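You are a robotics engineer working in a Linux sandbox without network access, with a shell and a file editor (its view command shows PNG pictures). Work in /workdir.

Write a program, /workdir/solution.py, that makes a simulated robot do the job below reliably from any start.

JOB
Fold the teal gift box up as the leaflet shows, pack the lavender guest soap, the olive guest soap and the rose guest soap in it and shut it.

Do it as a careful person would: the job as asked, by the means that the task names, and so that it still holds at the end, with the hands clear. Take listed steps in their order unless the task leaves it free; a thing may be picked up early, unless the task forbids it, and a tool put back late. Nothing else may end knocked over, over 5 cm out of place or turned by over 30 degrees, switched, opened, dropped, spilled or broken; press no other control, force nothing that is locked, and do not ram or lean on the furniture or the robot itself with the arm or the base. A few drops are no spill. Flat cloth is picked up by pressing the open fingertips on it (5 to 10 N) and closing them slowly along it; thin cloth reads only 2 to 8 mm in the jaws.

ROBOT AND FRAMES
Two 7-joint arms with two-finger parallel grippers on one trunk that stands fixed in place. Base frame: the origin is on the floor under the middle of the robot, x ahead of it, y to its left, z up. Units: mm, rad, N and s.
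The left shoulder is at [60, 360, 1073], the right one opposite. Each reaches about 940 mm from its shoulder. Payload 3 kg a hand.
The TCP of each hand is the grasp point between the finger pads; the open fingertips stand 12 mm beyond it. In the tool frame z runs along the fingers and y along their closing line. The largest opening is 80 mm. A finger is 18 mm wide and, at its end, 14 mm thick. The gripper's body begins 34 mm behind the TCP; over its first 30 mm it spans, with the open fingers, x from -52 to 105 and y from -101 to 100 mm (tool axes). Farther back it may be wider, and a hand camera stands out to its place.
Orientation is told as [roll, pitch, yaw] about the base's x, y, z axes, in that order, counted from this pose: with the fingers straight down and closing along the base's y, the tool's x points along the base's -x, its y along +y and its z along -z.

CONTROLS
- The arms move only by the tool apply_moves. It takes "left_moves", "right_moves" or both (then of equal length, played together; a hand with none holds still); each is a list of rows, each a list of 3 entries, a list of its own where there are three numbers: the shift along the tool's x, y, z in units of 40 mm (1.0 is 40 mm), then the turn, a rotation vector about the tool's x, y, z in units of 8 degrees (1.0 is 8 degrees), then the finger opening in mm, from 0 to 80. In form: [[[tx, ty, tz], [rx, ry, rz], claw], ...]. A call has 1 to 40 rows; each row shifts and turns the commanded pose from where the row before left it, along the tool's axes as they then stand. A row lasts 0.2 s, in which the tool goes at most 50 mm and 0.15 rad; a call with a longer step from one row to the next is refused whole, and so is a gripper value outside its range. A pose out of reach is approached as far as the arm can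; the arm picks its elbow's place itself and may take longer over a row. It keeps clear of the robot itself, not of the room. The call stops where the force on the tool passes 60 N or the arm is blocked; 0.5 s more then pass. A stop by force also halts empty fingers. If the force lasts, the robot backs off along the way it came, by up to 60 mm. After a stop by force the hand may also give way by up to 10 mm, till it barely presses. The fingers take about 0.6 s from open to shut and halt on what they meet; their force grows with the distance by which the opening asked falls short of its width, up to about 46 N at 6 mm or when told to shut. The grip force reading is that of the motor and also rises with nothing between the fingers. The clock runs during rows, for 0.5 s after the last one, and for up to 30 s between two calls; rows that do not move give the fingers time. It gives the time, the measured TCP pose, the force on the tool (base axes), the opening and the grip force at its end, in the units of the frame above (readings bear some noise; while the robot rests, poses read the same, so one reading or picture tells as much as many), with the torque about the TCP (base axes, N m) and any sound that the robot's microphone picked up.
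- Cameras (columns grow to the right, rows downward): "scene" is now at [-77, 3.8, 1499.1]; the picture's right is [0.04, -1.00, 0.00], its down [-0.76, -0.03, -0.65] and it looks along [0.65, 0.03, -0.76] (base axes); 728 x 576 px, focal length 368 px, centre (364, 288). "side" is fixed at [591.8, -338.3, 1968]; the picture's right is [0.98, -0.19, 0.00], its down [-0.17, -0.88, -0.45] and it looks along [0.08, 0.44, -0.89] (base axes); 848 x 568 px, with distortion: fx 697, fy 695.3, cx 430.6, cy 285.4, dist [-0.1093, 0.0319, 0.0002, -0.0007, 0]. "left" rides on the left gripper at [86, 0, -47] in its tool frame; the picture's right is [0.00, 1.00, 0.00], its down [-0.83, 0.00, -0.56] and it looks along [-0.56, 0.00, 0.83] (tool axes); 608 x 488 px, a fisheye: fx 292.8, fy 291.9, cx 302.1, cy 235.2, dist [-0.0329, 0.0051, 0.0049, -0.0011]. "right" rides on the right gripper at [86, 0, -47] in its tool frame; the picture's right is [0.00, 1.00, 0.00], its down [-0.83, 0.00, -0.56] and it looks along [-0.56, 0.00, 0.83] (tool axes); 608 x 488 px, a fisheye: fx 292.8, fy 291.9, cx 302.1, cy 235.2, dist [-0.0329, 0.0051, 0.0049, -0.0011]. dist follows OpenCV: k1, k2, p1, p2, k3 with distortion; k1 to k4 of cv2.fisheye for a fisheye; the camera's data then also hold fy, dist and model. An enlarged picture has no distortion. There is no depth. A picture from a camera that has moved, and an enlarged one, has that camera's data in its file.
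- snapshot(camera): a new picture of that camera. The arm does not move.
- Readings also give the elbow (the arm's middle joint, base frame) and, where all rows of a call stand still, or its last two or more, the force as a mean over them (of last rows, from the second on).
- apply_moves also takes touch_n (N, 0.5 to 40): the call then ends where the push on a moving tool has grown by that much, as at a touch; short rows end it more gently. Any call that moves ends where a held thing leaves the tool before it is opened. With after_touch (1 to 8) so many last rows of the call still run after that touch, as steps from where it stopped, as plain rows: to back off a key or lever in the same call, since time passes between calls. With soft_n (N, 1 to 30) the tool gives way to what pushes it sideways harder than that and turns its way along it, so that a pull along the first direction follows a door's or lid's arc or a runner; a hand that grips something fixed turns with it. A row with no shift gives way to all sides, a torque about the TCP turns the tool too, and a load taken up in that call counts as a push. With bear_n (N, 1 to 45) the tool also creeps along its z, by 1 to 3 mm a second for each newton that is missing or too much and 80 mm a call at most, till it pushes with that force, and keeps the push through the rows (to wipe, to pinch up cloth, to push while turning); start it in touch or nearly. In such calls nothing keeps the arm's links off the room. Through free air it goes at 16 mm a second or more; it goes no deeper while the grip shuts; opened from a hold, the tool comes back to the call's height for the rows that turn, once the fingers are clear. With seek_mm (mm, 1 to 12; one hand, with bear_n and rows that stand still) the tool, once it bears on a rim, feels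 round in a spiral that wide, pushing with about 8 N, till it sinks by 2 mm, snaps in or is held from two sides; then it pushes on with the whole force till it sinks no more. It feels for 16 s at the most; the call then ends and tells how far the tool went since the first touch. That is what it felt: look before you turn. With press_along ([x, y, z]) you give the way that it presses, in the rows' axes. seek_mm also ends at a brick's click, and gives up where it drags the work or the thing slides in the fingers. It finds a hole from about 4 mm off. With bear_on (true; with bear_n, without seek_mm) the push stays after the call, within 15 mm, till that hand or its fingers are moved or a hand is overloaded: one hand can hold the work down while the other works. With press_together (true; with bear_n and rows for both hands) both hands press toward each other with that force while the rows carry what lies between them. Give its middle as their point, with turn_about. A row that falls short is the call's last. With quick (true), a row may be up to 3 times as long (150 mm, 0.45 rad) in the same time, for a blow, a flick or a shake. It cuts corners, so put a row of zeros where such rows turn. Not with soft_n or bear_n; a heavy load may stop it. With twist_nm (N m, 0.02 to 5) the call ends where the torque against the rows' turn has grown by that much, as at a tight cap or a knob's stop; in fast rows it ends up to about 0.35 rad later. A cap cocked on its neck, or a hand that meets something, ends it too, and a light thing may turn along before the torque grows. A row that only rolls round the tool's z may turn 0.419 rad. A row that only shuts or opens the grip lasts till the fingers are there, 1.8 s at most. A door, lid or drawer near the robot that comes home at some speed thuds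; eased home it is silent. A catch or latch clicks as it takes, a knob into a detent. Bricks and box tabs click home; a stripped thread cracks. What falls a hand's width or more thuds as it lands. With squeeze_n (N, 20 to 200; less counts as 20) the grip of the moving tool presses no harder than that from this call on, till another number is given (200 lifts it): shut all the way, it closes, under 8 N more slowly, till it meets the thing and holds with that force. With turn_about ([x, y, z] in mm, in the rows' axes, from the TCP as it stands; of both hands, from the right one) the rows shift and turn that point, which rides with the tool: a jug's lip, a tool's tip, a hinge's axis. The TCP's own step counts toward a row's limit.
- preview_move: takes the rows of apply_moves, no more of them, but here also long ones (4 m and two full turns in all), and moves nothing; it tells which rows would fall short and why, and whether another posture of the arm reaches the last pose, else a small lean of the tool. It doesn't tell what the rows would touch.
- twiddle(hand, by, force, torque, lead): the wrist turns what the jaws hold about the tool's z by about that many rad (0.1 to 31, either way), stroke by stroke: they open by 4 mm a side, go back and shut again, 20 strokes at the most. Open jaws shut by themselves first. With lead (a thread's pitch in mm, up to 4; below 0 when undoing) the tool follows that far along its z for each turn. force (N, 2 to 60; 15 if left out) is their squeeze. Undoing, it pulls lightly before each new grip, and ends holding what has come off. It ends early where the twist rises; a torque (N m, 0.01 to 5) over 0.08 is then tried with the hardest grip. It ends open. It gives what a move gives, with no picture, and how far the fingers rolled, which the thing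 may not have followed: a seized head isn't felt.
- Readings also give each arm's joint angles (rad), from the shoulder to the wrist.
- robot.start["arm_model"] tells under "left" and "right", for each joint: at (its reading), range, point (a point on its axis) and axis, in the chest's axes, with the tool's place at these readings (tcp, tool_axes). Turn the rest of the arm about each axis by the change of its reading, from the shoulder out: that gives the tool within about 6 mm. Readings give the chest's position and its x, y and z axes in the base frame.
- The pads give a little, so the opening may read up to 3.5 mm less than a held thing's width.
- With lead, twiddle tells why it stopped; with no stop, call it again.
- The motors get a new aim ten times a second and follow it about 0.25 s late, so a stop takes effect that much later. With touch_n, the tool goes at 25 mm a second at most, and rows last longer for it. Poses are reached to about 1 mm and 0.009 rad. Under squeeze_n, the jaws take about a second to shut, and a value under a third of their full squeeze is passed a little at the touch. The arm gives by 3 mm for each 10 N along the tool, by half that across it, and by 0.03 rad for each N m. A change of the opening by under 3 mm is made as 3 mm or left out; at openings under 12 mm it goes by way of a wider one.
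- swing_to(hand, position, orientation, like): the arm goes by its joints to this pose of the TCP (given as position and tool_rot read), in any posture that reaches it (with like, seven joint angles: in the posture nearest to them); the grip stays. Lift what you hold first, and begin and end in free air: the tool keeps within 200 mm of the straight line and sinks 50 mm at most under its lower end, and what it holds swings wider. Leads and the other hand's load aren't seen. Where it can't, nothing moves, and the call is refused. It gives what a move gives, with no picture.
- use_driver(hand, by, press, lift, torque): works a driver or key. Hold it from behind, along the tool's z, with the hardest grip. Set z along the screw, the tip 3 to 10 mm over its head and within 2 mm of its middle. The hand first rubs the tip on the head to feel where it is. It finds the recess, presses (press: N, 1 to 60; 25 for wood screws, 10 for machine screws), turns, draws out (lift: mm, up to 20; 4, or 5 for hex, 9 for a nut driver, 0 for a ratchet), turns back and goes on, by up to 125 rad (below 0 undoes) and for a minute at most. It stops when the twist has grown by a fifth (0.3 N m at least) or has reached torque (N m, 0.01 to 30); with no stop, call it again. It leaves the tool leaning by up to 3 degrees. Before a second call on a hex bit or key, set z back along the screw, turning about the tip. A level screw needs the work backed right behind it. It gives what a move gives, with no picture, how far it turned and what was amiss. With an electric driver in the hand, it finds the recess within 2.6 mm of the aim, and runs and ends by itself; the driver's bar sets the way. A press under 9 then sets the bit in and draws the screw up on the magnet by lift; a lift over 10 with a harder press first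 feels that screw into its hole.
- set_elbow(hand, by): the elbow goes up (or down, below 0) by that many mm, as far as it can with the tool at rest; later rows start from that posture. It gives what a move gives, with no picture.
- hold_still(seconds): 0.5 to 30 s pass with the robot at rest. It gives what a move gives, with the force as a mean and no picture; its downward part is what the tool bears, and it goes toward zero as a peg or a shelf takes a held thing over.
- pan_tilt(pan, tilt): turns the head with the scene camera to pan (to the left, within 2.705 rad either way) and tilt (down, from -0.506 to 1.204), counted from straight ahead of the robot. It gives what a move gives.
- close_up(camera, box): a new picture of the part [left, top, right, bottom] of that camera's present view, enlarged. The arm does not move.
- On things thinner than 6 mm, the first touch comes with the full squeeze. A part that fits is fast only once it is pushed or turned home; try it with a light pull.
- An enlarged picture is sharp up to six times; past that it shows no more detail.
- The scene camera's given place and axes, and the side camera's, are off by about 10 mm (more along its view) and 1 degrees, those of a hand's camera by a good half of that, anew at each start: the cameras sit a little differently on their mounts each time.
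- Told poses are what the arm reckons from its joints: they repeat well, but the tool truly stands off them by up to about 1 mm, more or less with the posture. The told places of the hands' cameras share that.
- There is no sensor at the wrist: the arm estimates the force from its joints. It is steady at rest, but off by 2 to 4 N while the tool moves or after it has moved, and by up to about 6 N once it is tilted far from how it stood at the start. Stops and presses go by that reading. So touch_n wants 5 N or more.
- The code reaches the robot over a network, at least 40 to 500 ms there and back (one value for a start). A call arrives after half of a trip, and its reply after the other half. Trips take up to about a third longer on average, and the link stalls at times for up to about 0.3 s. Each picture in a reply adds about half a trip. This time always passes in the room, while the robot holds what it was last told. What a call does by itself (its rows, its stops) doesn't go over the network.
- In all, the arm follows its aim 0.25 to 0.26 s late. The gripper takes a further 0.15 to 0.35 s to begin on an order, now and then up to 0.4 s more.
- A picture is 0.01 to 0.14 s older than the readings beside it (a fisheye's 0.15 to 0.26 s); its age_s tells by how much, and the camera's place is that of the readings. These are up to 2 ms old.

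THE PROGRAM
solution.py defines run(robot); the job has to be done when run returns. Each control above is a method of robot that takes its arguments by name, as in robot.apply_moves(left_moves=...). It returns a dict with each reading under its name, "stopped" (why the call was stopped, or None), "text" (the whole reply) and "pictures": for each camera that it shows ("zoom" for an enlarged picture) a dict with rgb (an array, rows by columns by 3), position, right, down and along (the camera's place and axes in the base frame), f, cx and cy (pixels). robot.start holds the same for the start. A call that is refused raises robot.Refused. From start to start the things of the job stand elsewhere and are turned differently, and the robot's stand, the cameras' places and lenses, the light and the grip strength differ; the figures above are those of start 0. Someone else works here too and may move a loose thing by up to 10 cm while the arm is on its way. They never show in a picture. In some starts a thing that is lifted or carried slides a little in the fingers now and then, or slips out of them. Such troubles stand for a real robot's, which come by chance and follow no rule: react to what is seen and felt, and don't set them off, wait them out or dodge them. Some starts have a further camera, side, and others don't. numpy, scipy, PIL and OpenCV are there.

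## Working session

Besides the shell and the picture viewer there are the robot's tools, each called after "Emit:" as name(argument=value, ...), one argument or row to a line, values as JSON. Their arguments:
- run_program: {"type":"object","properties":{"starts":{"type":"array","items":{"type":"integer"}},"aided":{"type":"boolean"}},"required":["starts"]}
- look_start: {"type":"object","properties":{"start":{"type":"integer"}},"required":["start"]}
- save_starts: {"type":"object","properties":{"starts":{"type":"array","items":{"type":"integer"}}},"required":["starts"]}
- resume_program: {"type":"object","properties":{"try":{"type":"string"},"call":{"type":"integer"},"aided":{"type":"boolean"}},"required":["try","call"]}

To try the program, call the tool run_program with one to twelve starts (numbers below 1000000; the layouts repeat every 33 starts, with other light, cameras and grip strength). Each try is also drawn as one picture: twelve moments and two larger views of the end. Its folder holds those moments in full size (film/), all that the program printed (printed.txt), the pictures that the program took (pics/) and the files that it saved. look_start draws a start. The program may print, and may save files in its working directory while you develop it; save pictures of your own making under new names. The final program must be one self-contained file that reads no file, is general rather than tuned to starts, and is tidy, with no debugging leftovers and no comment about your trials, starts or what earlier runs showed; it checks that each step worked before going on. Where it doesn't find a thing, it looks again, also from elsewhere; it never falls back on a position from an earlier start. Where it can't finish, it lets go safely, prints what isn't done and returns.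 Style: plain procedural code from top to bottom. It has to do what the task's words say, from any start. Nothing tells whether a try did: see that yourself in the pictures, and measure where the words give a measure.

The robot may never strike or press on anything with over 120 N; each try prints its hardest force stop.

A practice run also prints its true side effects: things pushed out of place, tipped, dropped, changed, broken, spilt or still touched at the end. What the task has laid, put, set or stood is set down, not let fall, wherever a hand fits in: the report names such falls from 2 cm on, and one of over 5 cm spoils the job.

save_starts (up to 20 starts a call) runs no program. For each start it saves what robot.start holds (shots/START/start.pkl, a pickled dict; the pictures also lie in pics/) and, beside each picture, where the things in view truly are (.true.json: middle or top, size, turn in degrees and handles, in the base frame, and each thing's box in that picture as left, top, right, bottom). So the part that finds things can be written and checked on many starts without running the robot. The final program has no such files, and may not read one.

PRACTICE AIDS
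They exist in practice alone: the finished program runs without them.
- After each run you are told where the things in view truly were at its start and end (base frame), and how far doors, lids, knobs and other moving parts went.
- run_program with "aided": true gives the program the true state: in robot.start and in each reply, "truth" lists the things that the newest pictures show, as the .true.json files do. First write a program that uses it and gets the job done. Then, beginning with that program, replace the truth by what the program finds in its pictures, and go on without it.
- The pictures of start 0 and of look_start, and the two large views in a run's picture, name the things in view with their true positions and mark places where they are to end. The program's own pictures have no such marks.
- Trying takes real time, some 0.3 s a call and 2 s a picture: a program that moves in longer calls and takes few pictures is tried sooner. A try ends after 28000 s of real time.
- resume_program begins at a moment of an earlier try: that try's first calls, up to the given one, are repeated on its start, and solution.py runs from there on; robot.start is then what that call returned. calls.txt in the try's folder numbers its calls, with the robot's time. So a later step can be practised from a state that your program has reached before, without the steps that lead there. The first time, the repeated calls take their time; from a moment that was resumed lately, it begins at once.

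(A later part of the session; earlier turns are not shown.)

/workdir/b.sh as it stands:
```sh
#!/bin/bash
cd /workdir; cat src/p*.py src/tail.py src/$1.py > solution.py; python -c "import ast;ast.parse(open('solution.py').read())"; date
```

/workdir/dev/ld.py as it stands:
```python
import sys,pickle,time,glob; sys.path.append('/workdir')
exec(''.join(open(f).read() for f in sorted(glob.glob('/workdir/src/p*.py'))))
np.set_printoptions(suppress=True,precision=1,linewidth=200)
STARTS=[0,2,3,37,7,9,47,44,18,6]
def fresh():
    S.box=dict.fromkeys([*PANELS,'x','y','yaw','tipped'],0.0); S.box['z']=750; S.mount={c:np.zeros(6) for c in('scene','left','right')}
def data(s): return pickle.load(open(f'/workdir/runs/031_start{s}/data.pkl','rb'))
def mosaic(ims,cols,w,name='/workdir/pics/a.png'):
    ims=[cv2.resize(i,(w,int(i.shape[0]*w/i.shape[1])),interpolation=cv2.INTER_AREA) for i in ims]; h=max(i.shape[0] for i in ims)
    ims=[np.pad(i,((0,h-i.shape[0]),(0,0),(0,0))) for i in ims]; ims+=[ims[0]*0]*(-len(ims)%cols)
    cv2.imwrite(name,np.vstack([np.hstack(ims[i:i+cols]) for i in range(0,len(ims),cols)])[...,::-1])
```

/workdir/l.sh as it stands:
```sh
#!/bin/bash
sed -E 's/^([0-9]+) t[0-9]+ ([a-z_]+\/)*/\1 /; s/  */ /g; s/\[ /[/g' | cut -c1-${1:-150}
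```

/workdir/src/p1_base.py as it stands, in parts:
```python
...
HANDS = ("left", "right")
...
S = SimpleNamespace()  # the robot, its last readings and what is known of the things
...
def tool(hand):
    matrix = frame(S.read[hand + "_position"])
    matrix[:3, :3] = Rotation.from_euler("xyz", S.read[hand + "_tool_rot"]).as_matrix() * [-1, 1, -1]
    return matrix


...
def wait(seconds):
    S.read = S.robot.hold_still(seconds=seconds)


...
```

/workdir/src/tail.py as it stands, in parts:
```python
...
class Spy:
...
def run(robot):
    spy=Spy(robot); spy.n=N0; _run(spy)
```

Emit:
run_program(
  starts=[47,4],
  aided=true,
)

```text
start 47: the program ran to its end; ended at 740 s after 287 calls; force stops 0; side effects: none; picture: runs/039_start47/film.png
truly, at the start (base frame, mm): teal gift box middle [600.0, -25.0, 742.0], turned -34.0 degrees; lavender guest soap middle [562.0, -360.0, 761.0], turned -68.0 degrees; teal gift box inside top [601.0, -23.0, 744.0], turned -34.0 degrees; olive guest soap middle [630.0, -336.0, 761.0], turned -71.0 degrees; rose guest soap middle [698.0, -313.0, 761.0], turned -74.0 degrees; teal gift box back wall middle [648.0, 47.0, 742.0], turned to -0.0 degrees (shut 90.0, open 0.0); teal gift box left side middle [500.0, 42.0, 742.0], turned to 0.0 degrees (shut 90.0, open 0.0); teal gift box left back ear middle [547.0, 113.0, 742.0], turned to 0.0 degrees (shut 90.0, open 0.0); teal gift box front wall middle [553.0, -96.0, 742.0], turned to -0.0 degrees (shut 90.0, open 0.0); teal gift box left front ear middle [452.0, -31.0, 742.0], turned to -0.0 degrees (shut 90.0, open 0.0); teal gift box lid middle [692.0, 114.0, 742.0], turned to -0.0 degrees (shut 90.0, open 0.0); teal gift box wall top middle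 [538.0, -119.0, 742.0], turned to -0.0 degrees (shut 90.0, open 0.0); teal gift box right side middle [701.0, -91.0, 742.0], turned to 0.0 degrees (shut 90.0, open 0.0); teal gift box left lid wing middle [603.0, 177.0, 742.0], turned to 0.0 degrees (shut 90.0, open 0.0); teal gift box right back ear middle [748.0, -20.0, 742.0], turned to 0.0 degrees (shut 90.0, open 0.0); teal gift box inner wall middle [523.0, -141.0, 742.0], turned to -0.0 degrees (shut 90.0, open 0.0)
truly, at the end (base frame, mm): teal gift box middle [751.0, 44.0, 742.0], turned 91.0 degrees; lavender guest soap middle [562.0, -360.0, 761.0], turned -68.0 degrees; teal gift box inside top [749.0, 44.0, 744.0], turned 91.0 degrees; olive guest soap middle [630.0, -336.0, 761.0], turned -71.0 degrees; rose guest soap middle [698.0, -313.0, 761.0], turned -74.0 degrees; hand towel middle [512.0, -666.0, 1173.0], its own corners [[393.0, -646.0, 1045.0], [626.0, -698.0, 1047.0], [628.0, -675.0, 1055.0], [398.0, -636.0, 1057.0]], 6% lying open
truly, parts that move: teal gift box back wall turns from 90 (shut) to 0 (open) degrees: -0 at the start, -0.3 to 90.5 on the way, 41.9 at the end; teal gift box left side turns from 90 (shut) to 0 (open) degrees: 0 at the start, 0 to 134 on the way, 89.1 at the end; teal gift box left back ear turns from 90 (shut) to 0 (open) degrees: 0 at the start, 0 to 150.1 on the way, 87 at the end; teal gift box front wall turns from 90 (shut) to 0 (open) degrees: -0 at the start, -0 to 91.4 on the way, 89.4 at the end; teal gift box left front ear turns from 90 (shut) to 0 (open) degrees: -0 at the start, -0 to 132 on the way, 89.6 at the end; teal gift box lid turns from 90 (shut) to 0 (open) degrees: -0 at the start, -0 to 0.4 on the way, 0.1 at the end; teal gift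 box wall top turns from 90 (shut) to 0 (open) degrees: -0 at the start, -0 to 98.5 on the way, 85.5 at the end; teal gift box right side turns from 90 (shut) to 0 (open) degrees: 0 at the start, 0 to 135.6 on the way, 89.1 at the end
stand_tray: the fingers did not get the front wall
stand_tray: the box is not to be seen as it should be
stand_tray: the box is not to be seen as it should be
stand_tray: the box is not to be seen as it should be
Not done: standing the box on its floor, packing the lavender soap, packing the olive soap, packing the rose soap, shutting the lid

start 4: the program ran to its end; ended at 892 s after 358 calls; force stops 0; side effects: none; picture: runs/039_start4/film.png
truly, at the start (base frame, mm): teal gift box middle [683.0, 279.0, 736.0], turned -175.0 degrees; lavender guest soap middle [886.0, -60.0, 755.0], turned 107.0 degrees; teal gift box inside top [683.0, 277.0, 738.0], turned -175.0 degrees; olive guest soap middle [816.0, -77.0, 755.0], turned 104.0 degrees; rose guest soap middle [746.0, -95.0, 755.0], turned 101.0 degrees; teal gift box right side middle [563.0, 268.0, 736.0], turned to 0.0 degrees (shut 90.0, open 0.0); teal gift box right back ear middle [571.0, 183.0, 736.0], turned to 0.0 degrees (shut 90.0, open 0.0); teal gift box right front ear middle [555.0, 355.0, 736.0], turned to -0.0 degrees (shut 90.0, open 0.0); teal gift box right lid wing middle [589.0, 100.0, 736.0], turned to 0.0 degrees (shut 90.0, open 0.0); teal gift box back wall middle [691.0, 193.0, 736.0], turned to -0.0 degrees (shut 90.0, open 0.0); hand towel middle [776.0, -370.0, 1168.0], its own corners [[658.0, -398.0, 1040.0], [893.0, -356.0, 1041.0], [886.0, -334.0, 1050.0], [659.0, -386.0, 1051.0]], 6% lying open; teal gift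 box front wall middle [675.0, 364.0, 736.0], turned to -0.0 degrees (shut 90.0, open 0.0); teal gift box wall top middle [673.0, 391.0, 736.0], turned to -0.0 degrees (shut 90.0, open 0.0); teal gift box lid middle [698.0, 113.0, 736.0], turned to -0.0 degrees (shut 90.0, open 0.0); teal gift box inner wall middle [670.0, 418.0, 736.0], turned to -0.0 degrees (shut 90.0, open 0.0); soap drying board middle [816.0, -77.0, 740.0], turned 104.0 degrees
truly, at the end (base frame, mm): teal gift box middle [801.0, 190.0, 736.0], turned 98.0 degrees; lavender guest soap middle [886.0, -60.0, 755.0], turned 107.0 degrees; teal gift box inside top [799.0, 190.0, 738.0], turned 98.0 degrees; olive guest soap middle [816.0, -77.0, 755.0], turned 104.0 degrees; rose guest soap middle [746.0, -95.0, 755.0], turned 101.0 degrees; hand towel middle [776.0, -370.0, 1168.0], its own corners [[658.0, -398.0, 1040.0], [893.0, -356.0, 1041.0], [886.0, -334.0, 1050.0], [659.0, -386.0, 1051.0]], 6% lying open; teal gift box right lid wing middle [660.0, 261.0, 821.0], turned to 97.0 degrees (shut 90.0, open 0.0)
truly, parts that move: teal gift box right side turns from 90 (shut) to 0 (open) degrees: 0 at the start, 0 to 135 on the way, 89.1 at the end; teal gift box right back ear turns from 90 (shut) to 0 (open) degrees: 0 at the start, -1.1 to 154.2 on the way, 89.3 at the end; teal gift box right front ear turns from 90 (shut) to 0 (open) degrees: -0 at the start, -1 to 149.1 on the way, 89.6 at the end; teal gift box right lid wing turns from 90 (shut) to 0 (open) degrees: 0 at the start, 0 to 170.8 on the way, 97 at the end; teal gift box back wall turns from 90 (shut) to 0 (open) degrees: -0 at the start, -0.3 to 90.5 on the way, 41.9 at the end; teal gift box front wall turns from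 90 (shut) to 0 (open) degrees: -0 at the start, -0 to 93.5 on the way, 89.4 at the end; teal gift box wall top turns from 90 (shut) to 0 (open) degrees: -0 at the start, -1.1 to 98.3 on the way, 85.1 at the end; teal gift box lid turns from 90 (shut) to 0 (open) degrees: -0 at the start, -0.3 to 0.4 on the way, -0.3 at the end
fold_ears: the ear was not drawn in far enough
roll_front: the tabs did not click home
stand_tray: the fingers did not get the front wall
stand_tray: the box is not to be seen as it should be
stand_tray: the box is not to be seen as it should be
stand_tray: the box is not to be seen as it should be
Not done: standing the box on its floor, packing the lavender soap, packing the olive soap, packing the rose soap, shutting the lid
```

```bash
cd /workdir && grep -E '##|STOP|HEARD|SHORT' runs/039_start47/log.txt | sed -E 's/(look [0-9.]+) [a-z ,]+/\1 /' | ./l.sh 170 | awk '/done 2/,/to be seen/' | head -34; echo; grep -E '##|STOP|HEARD|SHORT' runs/039_start4/log.txt | sed -E 's/(look [0-9.]+) [a-z ,]+/\1 /'| ./l.sh 170| awk '/done 4/,/to be seen/' | head -32; grep swing runs/039_start4/log.txt | sed -n '1,3p;14,15p' | cut -c1-120
```

```text
## done 2 place_blank 49 t120
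## look 1.00 67 t173 [606. 8. -75.] err [0.7 0.6 0. 0.1] LS=78/78
## done 3 fold_side 67 t173
## look 0.98 85 t226 [601. 35. -76.] err [1.2 1. 0. 0.5] RS=78/80
## done 4 fold_side 85 t226
106 rise L [-64.1 -40.6 111.8] F [0 -2 -2] g80.0 SHORT:row 2 (row 2: the arm would meet the other arm; short by 12.0 mm and 0.0 rad)
## look 0.98 111 t291 [601. 36. -77.] err [1.4 0.6 0. 0.5] LFE=74/68 LBE=86/88
## done 5 fold_ears 111 t291
## look 0.99 137 t358 [601. 35. -77.] err [1.4 0.3 0. 0.4] RFE=75/68 RBE=85/89
## done 6 fold_ears 137 t358
162 grip R [64. -57.3 15.2] F [-1 1 0] g30.0 HEARD click, click WT=87 IW=92
## look 0.92 169 t435 [602. 33. -76.] err [1.2 -1. 0. -0.2] LS=93/89 RS=88/89 LFE=88/90 RFE=90/90 LBE=90/88 RBE=90/89 FW=91/89 WT=90/88 IW=90/91
## done 7 roll_front 169 t435
## look 0.94 178 t459 [610. -19. -5.] err [1.8 0.1 0. -0.1] 
## done 8 bring_tray 178 t459
## look 0.95 190 t500 [760. 28. 90.] err [13.4 1.4 -19.9 0.2] BW=0/43
## done 9 fold_back_wall 190 t500
## look 0.93 208 t552 [760. 28. 90.] err [13.3 1.1 -19.9 0.2] BW=0/43 RW=98/101
## done 10 fold_wing 208 t552
## look 0.80 226 t604 [764. 35. 87.] err [13.1 2.2 -19.9 1. ] BW=0/43 LW=99/103
## done 11 fold_wing 226 t604
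## look 0.90 244 t650 [786. 43. 90.] err [14.8 0.4 -19.9 0. ] BW=0/43 FL=70/70
## done 12 fold_flap 244 t650
## PRINT stand_tray: the fingers did not get the front wall
## look 0.27 252 t669 [728. 47. 91.] err [-27.4 2.7 22.1 0.4] BW=0/42
## look 0.40 260 t686 [594. 33. -88.] err [-153.2 -10.6 22.1 -179.4] BW=0/42
## PRINT stand_tray: the box is not to be seen as it should be

## done 4 fold_side 111 t282
## look 0.66 137 t346 [580. 204. -97.] err [1.7 1.9 0.1 -0.5] RS=88/80 LFE=76/70 LBE=85/88
## done 5 fold_ears 137 t346
## PRINT fold_ears: the ear was not drawn in far enough
## look 0.66 153 t384 [579. 195. -95.] err [-0. -7.8 0.1 1.8] RS=88/64 LFE=76/68 RBE=87/69
## look 0.94 179 t449 [580. 201. -97.] err [0.8 -0.6 0.1 -0.1] RS=88/72 LFE=76/68 RFE=75/77 RBE=87/90
## done 6 fold_ears 179 t449
## look 0.89 213 t527 [581. 200. -97.] err [1.1 -1. 0.1 -0.4] LS=80/80 RS=92/80 LFE=90/79 RFE=90/79 LBE=87/88 RBE=90/90 FW=50/51 WT=90/57 IW=90/44
## PRINT roll_front: the tabs did not click home
## look 0.89 214 t527 [581. 200. -97.] err [1.1 -1.1 0.1 -0.4] RS=92/80 LFE=90/79 RFE=90/79 WT=90/57 IW=90/44
230 rise L [-9.6 98.6 99.6] F [2 2 0] g80.0 STOP:nd): the held thing left the tool; the commanded pose is now the measured one LS=88 RS=88 LFE=89 RFE=89 FW=88 WT=76 IW=80
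237 grip R [65.8 -59.1 16.4] F [-1 0 -2] g30.2 HEARD click, click WT=81 IW=98
## look 0.95 244 t598 [582. 199. -97.] err [1.7 -0.8 0.1 0.1] LS=84/89 RS=90/89 LFE=89/90 RFE=90/90 LBE=90/88 RBE=90/90 FW=86/89 WT=90/88 IW=90/91
## done 7 roll_front 244 t598
## look 1.00 253 t622 [613. 80. 10.] err [1.7 -1. 0.1 0.4] 
## done 8 bring_tray 253 t622
## look 0.94 265 t660 [778. 177. 100.] err [10.7 2.1 -16.1 -0.4] BW=0/43
## done 9 fold_back_wall 265 t660
## look 0.91 283 t711 [779. 176. 100.] err [10.3 1.4 -16.1 0.6] BW=0/43 RW=98/100
## done 10 fold_wing 283 t711
## look 0.93 301 t762 [782. 181. 96.] err [11. 1.4 -16.1 0.9] BW=0/42 LW=91/103
## done 11 fold_wing 301 t762
## look 0.89 319 t807 [801. 190. 98.] err [12.3 1.2 -16.1 -0. ] BW=0/42 LW=91/103 FL=71/69
## done 12 fold_flap 319 t807
## PRINT stand_tray: the fingers did not get the front wall
## look 0.27 326 t823 [772. 188. 98.] err [-34.6 -2.7 25.9 -0.1] BW=0/42 LW=91/103
## PRINT stand_tray: the box is not to be seen as it should be
3 t10 survey/park swing left [-2.6  1.1  2.3  2.7 -0.7  1.4  0.2]
4 t11 survey/park swing right [ 0.2 -0.9  0.   2.7  0.   1.3  0.3]
18 t41 survey/align_scene_camera/park swing left [-2.6  1.1  2.3  2.7 -0.7  1.4  0.2]
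108 t282 ld_side/fold_panel/look/box_is_seen/park swing right [ 0.2 -0.9  0.   2.7  0.   1.3  0.3]
135 t343 fold_ears/look/box_is_seen/park swing left [-2.6  1.1  2.3  2.7 -0.7  1.4  0.2]
```

```bash
cd /workdir && awk '($1>=68 && $1<=81) || ($1>=227 && $1<=240)' runs/039_start47/log.txt | ./l.sh; echo;  awk '($1>=138 && $1<=147) || ($1>=180 && $1<=208)' runs/039_start4/log.txt | ./l.sh; cd dev; python -c "
exec(open('ld.py').read())
mosaic([cv2.imread(f'/workdir/runs/039_start4/look{n}.jpg')[...,::-1] for n in (137,153,213)]+[cv2.imread(f'/workdir/runs/039_start47/look226.jpg')[...,::-1]],2,560)"
```

```text
68 travel L [-48.5 0.8 13. ] F [0 1 -2] g50.0
69 touch_down L [-48.6 0.4 5.6] F [-1 0 -1] g50.0 touch
70 bear L [-48.5 0.6 5.1] F [-6 -4 21] g50.2
71 travel R [162.9 -1. 6.4] F [-2 -1 1] g0.0
72 come_down R [163. -1.4 1.7] F [-2 0 0] g0.0 touch
73 come_down R [163.2 0.2 2.2] F [-2 0 -1] g0.0
74 bear R [156.6 0.8 2.6] F [12 -1 2] g0.0
75 lift_edge R [140.2 0.9 38.3] F [8 0 6] g0.0 RS=49
76 lift_edge R [166.9 -0.3 29.5] F [-2 0 0] g0.0 RS=21
77 fold_panel R [161.4 0.3 2.3] F [0 0 1] g0.0
78 fold_panel R [81.3 0.2 26.9] F [4 -1 3] g0.0 RS=135
79 wait RFE=-2 RBE=-2
80 rise L [-49.5 0.6 14.2] F [0 0 0] g50.0 box=(605,10,742,-75,0)
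81 rise L [-49.6 0.6 120.4] F [1 -1 0] g50.0
227 travel L [10.6 148.1 12.8] F [1 0 0] g35.9
228 touch_down L [11.3 146.7 5. ] F [1 0 0] g35.9 touch
229 bear L [11.4 146.6 4.4] F [8 6 30] g36.1
230 travel R [-59.8 282.4 7.4] F [1 2 1] g0.0
231 come_down R [-60.2 283. 1.7] F [0 0 1] g0.0 touch
232 come_down R [-59.6 281. 2.2] F [1 1 0] g0.0
233 bear R [-59.3 276.5 2.9] F [0 12 4] g0.0
234 lift_edge R [-60.4 263.7 30.3] F [-2 8 2] g0.0 FL=44
235 lift_edge R [-60.2 287.2 29.6] F [1 1 1] g0.0 FL=18
236 fold_panel R [-59.8 284.2 2.1] F [2 1 1] g0.0
237 fold_panel R [-59.6 222.5 29. ] F [0 3 5] g0.0 FL=119
238 wait
239 rise L [11. 147.9 9.3] F [1 0 0] g35.9 FL=121
240 rise L [11.5 148.1 162.8] F [-1 1 -2] g35.9

138 travel L [-21.3 -0.8 12.6] F [1 2 0] g40.0
139 touch_down L [-21.6 -0.2 5.5] F [0 1 0] g40.0 touch
140 bear L [-21.6 -0. 5. ] F [-2 -5 19] g39.8
141 travel R [110.5 63.3 62.4] F [-1 -2 0] g80.0
142 fold_ear R [97.2 63.6 13.9] F [-2 0 1] g80.0
143 fold_ear R [64.5 42.1 16.9] F [-1 0 1] g80.0 RBE=58
144 grip R [64.5 42.2 17.5] F [-2 1 2] g40.2 RS=77 RBE=86
145 fold_ear R [62.8 17.2 15.8] F [2 -1 -1] g40.0 touch RBE=132
146 let_go R [68.7 17.3 59.7] F [-1 1 -1] g40.0 RS=64 RBE=79
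147 rise R [68.2 17.5 120.5] F [0 -2 0] g40.0 RBE=69
180 travel L [-9.3 98.8 11.1] F [1 0 0] g80.0
181 touch_down L [-9.5 99. 5.1] F [1 0 2] g80.0 touch
182 bear L [-9.5 99. 4.6] F [-1 -8 24] g80.0
183 travel R [53.3 -183.7 6.9] F [0 -1 1] g0.0
184 come_down R [53.4 -184. -3.8] F [-1 0 1] g0.0
185 come_down R [52.5 -183.6 1.3] F [0 1 -1] g0.0
186 bear R [52.8 -178.8 1. ] F [3 -12 3] g0.0 IW=-2
187 lift_edge R [53.1 -147.3 50.9] F [3 -8 4] g0.0 WT=47 IW=18 box=(581,202,736,-97,0)
188 lift_edge R [52.8 -187.5 30.5] F [-1 0 1] g0.0 WT=20 IW=5
189 roll_front R [65.6 -206.4 4.9] F [-1 -1 -1] g36.0
190 roll_front R [66.3 -152. 48. ] F [-3 -5 2] g35.4 FW=10 WT=56 IW=16
191 roll_front R [65.5 -46.4 48.3] F [0 -6 2] g35.6 LS=83 RS=82 RFE=130 FW=94 WT=72 IW=9
192 roll_front R [64.8 -46.3 52.3] F [1 -1 3] g36.0 touch RFE=119 FW=92
193 roll_front R [65. -46.6 47.3] F [-3 0 6] g36.4 LS=86 RS=86 RFE=110 WT=75 IW=11
194 roll_front R [64.9 -45.6 49. ] F [-3 -2 3] g36.0 touch LS=88 RFE=104 WT=78
195 roll_front R [65.3 -47.8 47.6] F [-2 0 8] g36.8 RFE=96 FW=88
196 roll_front R [65.2 -45.3 32.4] F [-2 -3 7] g35.8 LS=90 RS=90 RFE=93 FW=91 WT=94 IW=33
197 roll_front R [65.5 -48.7 18.5] F [-2 0 8] g27.2 RFE=90 WT=98 IW=53
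198 rise L [-9.9 98.5 13. ] F [0 -2 -1] g80.0
199 rise L [-9.4 98.7 100.1] F [0 -1 0] g80.0 LFE=90
200 roll_front R [66.1 -52.1 16.2] F [-1 1 8] g23.0 WT=96 IW=62
201 roll_front R [66.1 -54.6 16.2] F [0 2 8] g21.4 WT=92 IW=68 box=(578,202,736,-97,0)
202 roll_front R [66.1 -54.7 16.2] F [-2 3 7] g21.2
203 travel L [-41. -58.7 62. ] F [0 1 -1] g0.0 WT=87 IW=74
204 touch_down L [-40.5 -58.6 53.2] F [0 1 4] g0.0 touch WT=84 IW=79
205 bear L [-40.3 -58.5 52.6] F [-3 -4 24] g0.0
206 grip R [67. -56.1 16.7] F [-1 0 -2] g30.0 FW=89 WT=86 IW=77
207 rise R [67.1 -55.7 99.8] F [1 -1 -1] g30.0 IW=75
208 rise L [-40.5 -58.7 63.1] F [1 -1 1] g0.0 LS=82 RS=82 LFE=83 RFE=83 FW=58 WT=60 IW=44 box=(580,201,736,-97,0)
```

View /workdir/pics/a.png

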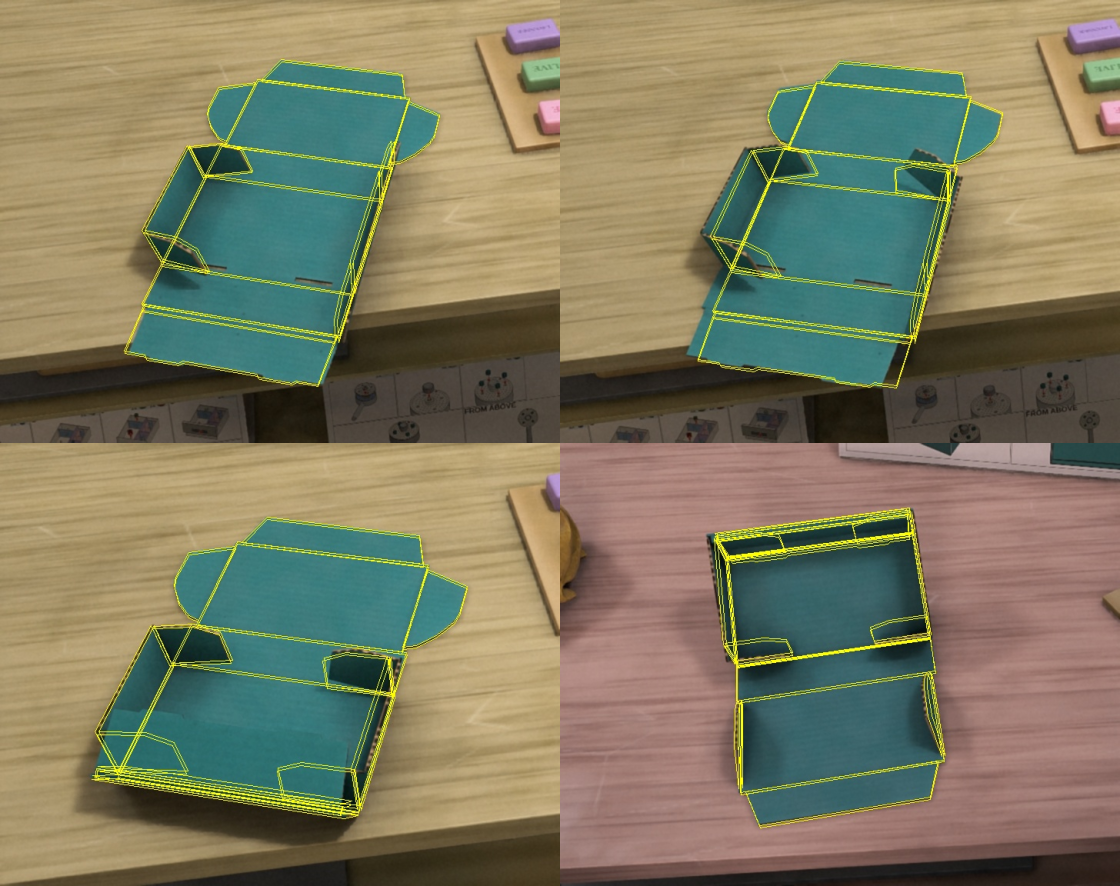

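```bash
cd /workdir && awk '($1>=148 && $1<=163)' runs/039_start47/log.txt | ./l.sh; echo;  awk '($1>=219 && $1<=237)' runs/039_start4/log.txt | ./l.sh; echo; grep -A12 'g27' runs/036_start7/log.txt | ./l.sh | head -10; ls runs/039_start4/pics | tail -5; tail -3 runs/039_start4/calls.txt
```

```text
148 roll_front R [65.9 -151.8 48.2] F [-1 -6 2] g35.7 FW=6 WT=58 IW=15
149 roll_front R [66.1 -45.5 47.9] F [-2 -5 2] g35.9 LS=85 RS=85 RFE=125 FW=91 WT=78 IW=8
150 roll_front R [66.3 -45. 52.1] F [-1 -3 2] g35.7 touch RFE=110 WT=76
151 roll_front R [66.3 -46.5 45.4] F [1 -1 5] g36.1 LS=88 RS=88 RFE=96 FW=88 WT=85 IW=10
152 roll_front R [65.4 -44.8 31.7] F [0 -1 8] g35.9 LS=90 RS=90 RFE=92 FW=91 WT=98 IW=33
153 roll_front R [64.9 -48.2 18.3] F [-1 2 9] g27.2 RFE=90 IW=57
154 rise L [-8. 98. 10.3] F [-1 2 -1] g80.0 box=(602,34,742,-76,0)
155 rise L [-7.3 97.3 100.4] F [0 -2 -1] g80.0 LFE=90
156 roll_front R [64.6 -53.1 15. ] F [-1 -3 6] g21.1 WT=85 IW=77
157 roll_front R [64.9 -56. 15.1] F [-1 -2 9] g15.8 LS=88 WT=73 IW=96
158 roll_front R [64.4 -56.8 14.9] F [0 -1 10] g9.1 RS=88 WT=70 IW=110
159 travel L [-40.2 -58.2 62. ] F [-1 1 0] g0.0
160 touch_down L [-40.5 -58. 54.4] F [-3 -1 -1] g0.0 touch
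161 bear L [-39.8 -57.3 53.5] F [-9 -5 23] g0.0
162 grip R [64. -57.3 15.2] F [-1 1 0] g30.0 HEARD click, click WT=87 IW=92
163 rise R [64.7 -57.6 100. ] F [-2 -1 -1] g30.0

219 come_down R [53.3 -185.7 -2.5] F [2 -2 3] g0.0 FW=48 WT=61
220 come_down R [53.3 -183.7 -0.2] F [0 -2 0] g0.0 FW=51
221 bear R [52.6 -171.6 2.9] F [1 -5 9] g0.0 RFE=93 FW=64 WT=63 IW=38
222 lift_edge R [53.4 -141.9 46. ] F [0 -1 0] g0.0 RFE=79 FW=51 WT=56
223 lift_edge R [53.9 -193.6 30.4] F [1 0 0] g0.0
224 roll_front R [64.6 -206.6 4.9] F [-2 -2 2] g36.0
225 roll_front R [66.4 -150.6 47.2] F [-2 -3 1] g36.0
226 roll_front R [65.3 -48. 46.4] F [0 -6 4] g36.4 LS=84 RS=84 RFE=96 FW=91 WT=54 IW=41
227 roll_front R [64.2 -45.9 37.2] F [2 -7 14] g36.4 RFE=94 WT=46 IW=77
228 roll_front R [63.5 -50.1 24.1] F [-2 -8 16] g27.8 LS=86 RS=86 RFE=92 WT=53 IW=95
229 rise L [-9.7 98.3 12.4] F [0 0 -2] g80.0 WT=63 IW=88
230 rise L [-9.6 98.6 99.6] F [2 2 0] g80.0 STOP:nd): the held thing left the tool; the commanded pose is now the measured one LS=88 RS=88 LFE=89 RFE=
231 roll_front R [65. -53.2 16.6] F [-1 -1 2] g18.6 WT=80 IW=87
232 roll_front R [65.5 -56.6 16.3] F [2 2 6] g15.6 WT=76 IW=94 box=(581,199,736,-98,0)
233 roll_front R [65.8 -57.2 16.3] F [2 2 6] g13.6 LFE=91 RFE=91 FW=90 WT=71 IW=100
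234 travel L [-39.9 -58.3 61.1] F [0 0 1] g0.0 WT=69 IW=104
235 touch_down L [-40.1 -57.8 54.7] F [0 4 3] g0.0 touch IW=110
236 bear L [-39.9 -57.3 53.8] F [-1 -1 24] g0.0
237 grip R [65.8 -59.1 16.4] F [-1 0 -2] g30.2 HEARD click, click WT=81 IW=98

200 roll_front R [65.6 -48. 17.3] F [-1 2 4] g27.8 RFE=90 WT=98 IW=56
201 rise L [-8.3 98. 13.8] F [-1 1 1] g79.9 box=(527,283,750,-80,0)
202 rise L [-8.4 97.7 101.2] F [-1 2 2] g79.9 LFE=90
203 roll_front R [65.3 -55.2 13.8] F [0 -1 5] g21.6 WT=89 IW=72 box=(525,282,750,-81,0)
204 roll_front R [66. -56.6 14. ] F [-1 1 7] g19.4 WT=81 IW=83
205 roll_front R [65.7 -59. 13.7] F [-3 1 6] g9.2 WT=71 IW=109
206 rise L [-8.8 98. 129.1] F [-1 1 1] g79.9 box=(527,282,750,-80,0)
207 travel L [-39.7 -58.1 62.8] F [-1 1 0] g0.0
208 touch_down L [-39.8 -58.1 54. ] F [0 1 2] g0.0 touch
209 bear L [-39.9 -57.6 53.1] F [-4 -3 25] g0.0 WT=73 IW=107
400_right.png
403_left.json
403_left.png
406_left.json
406_left.png
356 888.1 s apply_moves
357 888.3 s snapshot
358 891.6 s swing_to
```

```bash
cd /workdir && cat > x.sh <<'E'
#!/bin/bash
# x.sh try-folder state-number call-number 'statements'
cd /workdir; python - "$@" <<'F'
import sys,zlib,textwrap
d,n,c=sys.argv[1],int(sys.argv[2]),int(sys.argv[3])
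z=zlib.compress(open(f'runs/{d}/state{n:03d}.pkl','rb').read())
open('src/m2.py','w').write(f"STATE=_pickle.loads(__import__('zlib').decompress({z!r}))\ndef run(robot):\n    vars(S).update(STATE); S.robot=Spy(robot); S.robot.n={c}; wait(0.5); S.aim={{h:tool(h) for h in HANDS}}; S.opening={{h:min(80,S.read[h+'_gripper_width']) for h in HANDS}}\n"+textwrap.indent(sys.argv[4],'    ')+'\n')
F
./b.sh m2
E
chmod +x x.sh; ./x.sh 039_start4 179 199 '
def backing(z, lean, opening): return spot((66, FRONT - 5, z), attitude(0, (10, -lean)), opening, (0, max(opening, 10) / 2, TIP[2]))
move("right", *[backing(14, 0, 18)] * 2)
for lean in (3,6,9,12,12,9,6,3,0,-3,-6,0):
    move("right", backing(14, lean, 0))
'
```

```text
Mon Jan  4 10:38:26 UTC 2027
```

Emit:
resume_program(
  try="039_start4",
  call=199,
  aided=true,
)

```text
start 4: the program ran to its end; ended at 516 s after 14 calls; force stops 0; side effects: gift box front is still touched; gift box inner is still touched; picture: runs/040_start4/film.png
truly, at the start (base frame, mm): teal gift box middle [683.0, 279.0, 736.0], turned -175.0 degrees; lavender guest soap middle [886.0, -60.0, 755.0], turned 107.0 degrees; teal gift box inside top [683.0, 277.0, 738.0], turned -175.0 degrees; olive guest soap middle [816.0, -77.0, 755.0], turned 104.0 degrees; rose guest soap middle [746.0, -95.0, 755.0], turned 101.0 degrees; teal gift box right side middle [563.0, 268.0, 736.0], turned to 0.0 degrees (shut 90.0, open 0.0); teal gift box right back ear middle [571.0, 183.0, 736.0], turned to 0.0 degrees (shut 90.0, open 0.0); teal gift box right front ear middle [555.0, 355.0, 736.0], turned to -0.0 degrees (shut 90.0, open 0.0); teal gift box right lid wing middle [589.0, 100.0, 736.0], turned to 0.0 degrees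 (shut 90.0, open 0.0); teal gift box back wall middle [691.0, 193.0, 736.0], turned to -0.0 degrees (shut 90.0, open 0.0); hand towel middle [776.0, -370.0, 1168.0], its own corners [[658.0, -398.0, 1040.0], [893.0, -356.0, 1041.0], [886.0, -334.0, 1050.0], [659.0, -386.0, 1051.0]], 6% lying open; teal gift box front wall middle [675.0, 364.0, 736.0], turned to -0.0 degrees (shut 90.0, open 0.0); teal gift box wall top middle [673.0, 391.0, 736.0], turned to -0.0 degrees (shut 90.0, open 0.0); teal gift box lid middle [698.0, 113.0, 736.0], turned to -0.0 degrees (shut 90.0, open 0.0); teal gift box inner wall middle [670.0, 418.0, 736.0], turned to -0.0 degrees (shut 90.0, open 0.0); soap drying board middle [816.0, -77.0, 740.0], turned 104.0 degrees
truly, at the end (base frame, mm): teal gift box middle [580.0, 201.0, 736.0], turned -98.0 degrees; lavender guest soap middle [886.0, -60.0, 755.0], turned 107.0 degrees; teal gift box inside top [582.0, 201.0, 738.0], turned -98.0 degrees; olive guest soap middle [816.0, -77.0, 755.0], turned 104.0 degrees; rose guest soap middle [746.0, -95.0, 755.0], turned 101.0 degrees; teal gift box right front ear middle [514.0, 142.0, 761.0], turned to 90.3 degrees (shut 90.0, open 0.0); teal gift box right side middle [567.0, 105.0, 761.0], turned to 88.2 degrees (shut 90.0, open 0.0); teal gift box inner wall middle [526.0, 208.0, 763.0], turned to 109.2 degrees (shut 90.0, open 0.0); teal gift box front wall middle [519.0, 209.0, 761.0], turned to 90.2 degrees (shut 90.0, open 0.0); teal gift box wall top middle [523.0, 209.0, 786.0], turned to 69.1 degrees (shut 90.0, open 0.0); teal gift box left back ear middle [648.0, 263.0, 761.0], turned to 87.7 degrees (shut 90.0, open 0.0); teal gift box back wall middle [665.0, 190.0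, 736.0], turned to 0.0 degrees (shut 90.0, open 0.0); teal gift box right back ear middle [629.0, 124.0, 761.0], turned to 90.2 degrees (shut 90.0, open 0.0); teal gift box lid middle [745.0, 179.0, 736.0], turned to -0.0 degrees (shut 90.0, open 0.0); teal gift box left front ear middle [532.0, 276.0, 761.0], turned to 90.3 degrees (shut 90.0, open 0.0); teal gift box left side middle [593.0, 298.0, 761.0], turned to 88.2 degrees (shut 90.0, open 0.0)
truly, parts that move: teal gift box right side turns from 90 (shut) to 0 (open) degrees: 0 at the start, 0 to 135 on the way, 88.2 at the end; teal gift box right back ear turns from 90 (shut) to 0 (open) degrees: 0 at the start, -1.1 to 154.2 on the way, 90.2 at the end; teal gift box right front ear turns from 90 (shut) to 0 (open) degrees: -0 at the start, -1 to 149.1 on the way, 90.3 at the end; teal gift box right lid wing turns from 90 (shut) to 0 (open) degrees: 0 at the start, 0 to 0 on the way, 0 at the end; teal gift box back wall turns from 90 (shut) to 0 (open) degrees: -0 at the start, -1.1 to 0.4 on the way, 0 at the end; teal gift box front wall turns from 90 (shut) to 0 (open) degrees: -0 at the start, -0 to 93.5 on the way, 90.2 at the end; teal gift box wall top turns from 90 (shut) to 0 (open) degrees: -0 at the start, -1.1 to 98.3 on the way, 69.1 at the end; teal gift box lid turns from 90 (shut) to 0 (open) degrees: -0 at the start, -0.1 to -0 on the way, -0 at the end
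```

```bash
cd /workdir && cat $(ls -d runs/* | tail -1)/log.txt | ./l.sh
```

```text
200 wait LS=90 RS=90 LFE=90 RFE=90 LBE=88 RBE=90 FW=90 WT=98 IW=53 BW=0 LID=0 box=(581,202,736,-97,0) lave=(886,-60,755,107,0) oliv=(816,-77,755,104,0
201 R [65.9 -51.9 15.7] F [-1 3 10] g23.0 WT=96 IW=62
202 R [66.3 -55.2 15.6] F [0 6 9] g21.2 WT=94 IW=66 box=(578,201,737,-98,1)
203 R [66.4 -56.4 16. ] F [0 4 8] g21.0 LW=0 box=(578,201,740,-98,3)
204 R [66.6 -58. 16.2] F [2 0 9] g17.2 WT=82 IW=83
205 R [66.5 -59.1 16.4] F [1 -1 12] g15.4 WT=77 IW=91
206 R [66.5 -59.2 16.4] F [1 -1 12] g15.0 IW=93
207 R [66.1 -58.4 16.1] F [0 0 9] g14.8 box=(578,201,738,-98,1)
208 R [66.3 -58.3 16. ] F [-1 -1 10] g14.6 box=(578,201,736,-98,0)
209 R [66.3 -58.3 15.7] F [1 -3 9] g14.6 IW=95
210 R [66.1 -58.1 15.4] F [2 -3 11] g14.6 LS=88 RS=88 WT=73 IW=97
211 R [66.1 -58.2 15.5] F [1 -5 12] g15.2 IW=99
212 R [65.7 -58.7 16.1] F [1 -6 13] g16.0
213 R [65.9 -58.6 15.4] F [0 -4 10] g9.8 WT=69 IW=109 box=(580,201,736,-98,0)
```

```bash
cd /workdir && ./x.sh 039_start4 179 199 '
def backing(z, lean, opening): return spot((66, FRONT - 5, z), attitude(0, (10, -lean)), opening, (0, max(opening, 10) / 2, TIP[2]))
move("right", backing(12, -6, 27), step=3)
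move("right", backing(15, -6, 27), step=3)
move("right", *[backing(15, -6, 18)]*3, step=3)
for k in range(3):
    move("right", *[backing(16, lean, 0) for lean in (-6,-6,-3,0,3,6,6)])
    if S.read["right_gripper_width"]<11: break
move("right", backing(15,0,0))
press_on("left", (-40, FRONT, RIM + 2), outward("left", 5), 0, 25)
move("right", *[backing(13, lean, 0) for lean in (0,-3,-6)])
move("right", *[backing(13, lean, 0) for lean in (-3,0)])
grip("right",0,squeeze_n=20)
grip("right",30,squeeze_n=200)
'
```

```text
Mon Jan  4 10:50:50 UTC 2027
```

Emit:
resume_program(
  try="039_start4",
  call=199,
  aided=true,
)

```text
start 4: the program ran to its end; ended at 524 s after 14 calls; force stops 0; side effects: gift box roll is still touched; picture: runs/041_start4/film.png
truly, at the start (base frame, mm): teal gift box middle [683.0, 279.0, 736.0], turned -175.0 degrees; lavender guest soap middle [886.0, -60.0, 755.0], turned 107.0 degrees; teal gift box inside top [683.0, 277.0, 738.0], turned -175.0 degrees; olive guest soap middle [816.0, -77.0, 755.0], turned 104.0 degrees; rose guest soap middle [746.0, -95.0, 755.0], turned 101.0 degrees; teal gift box right side middle [563.0, 268.0, 736.0], turned to 0.0 degrees (shut 90.0, open 0.0); teal gift box right back ear middle [571.0, 183.0, 736.0], turned to 0.0 degrees (shut 90.0, open 0.0); teal gift box right front ear middle [555.0, 355.0, 736.0], turned to -0.0 degrees (shut 90.0, open 0.0); teal gift box right lid wing middle [589.0, 100.0, 736.0], turned to 0.0 degrees (shut 90.0, open 0.0); teal gift box back wall middle [691.0, 193.0, 736.0], turned to -0.0 degrees (shut 90.0, open 0.0); hand towel middle [776.0, -370.0, 1168.0], its own corners [[658.0, -398.0, 1040.0], [893.0, -356.0, 1041.0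], [886.0, -334.0, 1050.0], [659.0, -386.0, 1051.0]], 6% lying open; teal gift box front wall middle [675.0, 364.0, 736.0], turned to -0.0 degrees (shut 90.0, open 0.0); teal gift box wall top middle [673.0, 391.0, 736.0], turned to -0.0 degrees (shut 90.0, open 0.0); teal gift box lid middle [698.0, 113.0, 736.0], turned to -0.0 degrees (shut 90.0, open 0.0); teal gift box inner wall middle [670.0, 418.0, 736.0], turned to -0.0 degrees (shut 90.0, open 0.0); soap drying board middle [816.0, -77.0, 740.0], turned 104.0 degrees
truly, at the end (base frame, mm): teal gift box middle [581.0, 201.0, 736.0], turned -97.0 degrees; lavender guest soap middle [886.0, -60.0, 755.0], turned 107.0 degrees; olive guest soap middle [816.0, -77.0, 755.0], turned 104.0 degrees; rose guest soap middle [746.0, -95.0, 755.0], turned 101.0 degrees; teal gift box right front ear middle [514.0, 141.0, 761.0], turned to 90.0 degrees (shut 90.0, open 0.0); teal gift box wall top middle [523.0, 208.0, 785.0], turned to 86.1 degrees (shut 90.0, open 0.0); teal gift box inner wall middle [527.0, 208.0, 761.0], turned to 93.0 degrees (shut 90.0, open 0.0); teal gift box front wall middle [520.0, 209.0, 761.0], turned to 90.6 degrees (shut 90.0, open 0.0); teal gift box right side middle [568.0, 105.0, 761.0], turned to 89.0 degrees (shut 90.0, open 0.0); teal gift box left side middle [593.0, 297.0, 761.0], turned to 89.0 degrees (shut 90.0, open 0.0); teal gift box right back ear middle [629.0, 124.0, 761.0], turned to 90.2 degrees (shut 90.0, open 0.0); teal gift box left back ear middle [648.0, 263.0, 761.0], turned to 87.6 degrees (shut 90.0, open 0.0); teal gift box back wall middle [666.0, 190.0, 736.0], turned to -0.0 degrees (shut 90.0, open 0.0); teal gift box right lid wing middle [734.0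, 71.0, 737.0], turned to 0.1 degrees (shut 90.0, open 0.0); teal gift box lid middle [745.0, 180.0, 736.0], turned to 0.1 degrees (shut 90.0, open 0.0); teal gift box left lid wing middle [762.0, 288.0, 736.0], turned to 0.0 degrees (shut 90.0, open 0.0)
truly, parts that move: teal gift box right side turns from 90 (shut) to 0 (open) degrees: 0 at the start, 0 to 90.4 on the way, 89 at the end; teal gift box right back ear turns from 90 (shut) to 0 (open) degrees: 0 at the start, 0 to 90.5 on the way, 90.2 at the end; teal gift box right front ear turns from 90 (shut) to 0 (open) degrees: -0 at the start, -0 to 90 on the way, 90 at the end; teal gift box right lid wing turns from 90 (shut) to 0 (open) degrees: 0 at the start, 0 to 0.1 on the way, 0.1 at the end; teal gift box back wall turns from 90 (shut) to 0 (open) degrees: -0 at the start, -0.5 to 0.1 on the way, -0 at the end; teal gift box front wall turns from 90 (shut) to 0 (open) degrees: -0 at the start, -0 to 90.6 on the way, 90.6 at the end; teal gift box wall top turns from 90 (shut) to 0 (open) degrees: -0 at the start, -0 to 98.3 on the way, 86.1 at the end; teal gift box lid turns from 90 (shut) to 0 (open) degrees: -0 at the start, -0 to 0.1 on the way, 0.1 at the end
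```

```bash
cd /workdir && cat $(ls -d runs/* | tail -1)/log.txt | ./l.sh | tail -n +2
```

```text
201 R [65.6 -50. 13.1] F [-2 -1 12] g28.4 IW=58
202 R [65.6 -50. 13.1] F [-3 1 7] g28.4
203 R [65.8 -53.8 13.6] F [1 0 6] g24.4 WT=89 IW=71 box=(579,202,737,-98,0)
204 R [66.8 -59.1 14.5] F [-2 0 6] g12.0 LS=88 RS=88 WT=70 IW=104 box=(579,201,738,-98,2)
205 R [66.1 -59.8 14.5] F [0 -3 5] g9.2 IW=111 FL=0 box=(580,201,742,-98,5)
206 R [66.2 -58.1 14.4] F [-1 -2 8] g9.2 box=(581,201,737,-97,0)
207 travel L [-40.5 -58.2 61.2] F [-1 1 0] g0.0
208 touch_down L [-40.5 -57.7 54.4] F [-1 -1 1] g0.0 touch
209 bear L [-40.3 -57.2 53.4] F [-3 -6 24] g0.0 IW=109
210 R [66.6 -59.1 13.9] F [3 -5 7] g10.0 WT=78 IW=103
211 R [66.5 -58. 13.3] F [2 -1 4] g9.2
212 grip R [66.5 -57.9 13.2] F [-1 1 3] g9.4 HEARD click, click WT=80 IW=101
213 grip R [66.8 -58.6 12.6] F [0 -1 2] g30.4 WT=86 IW=93
```

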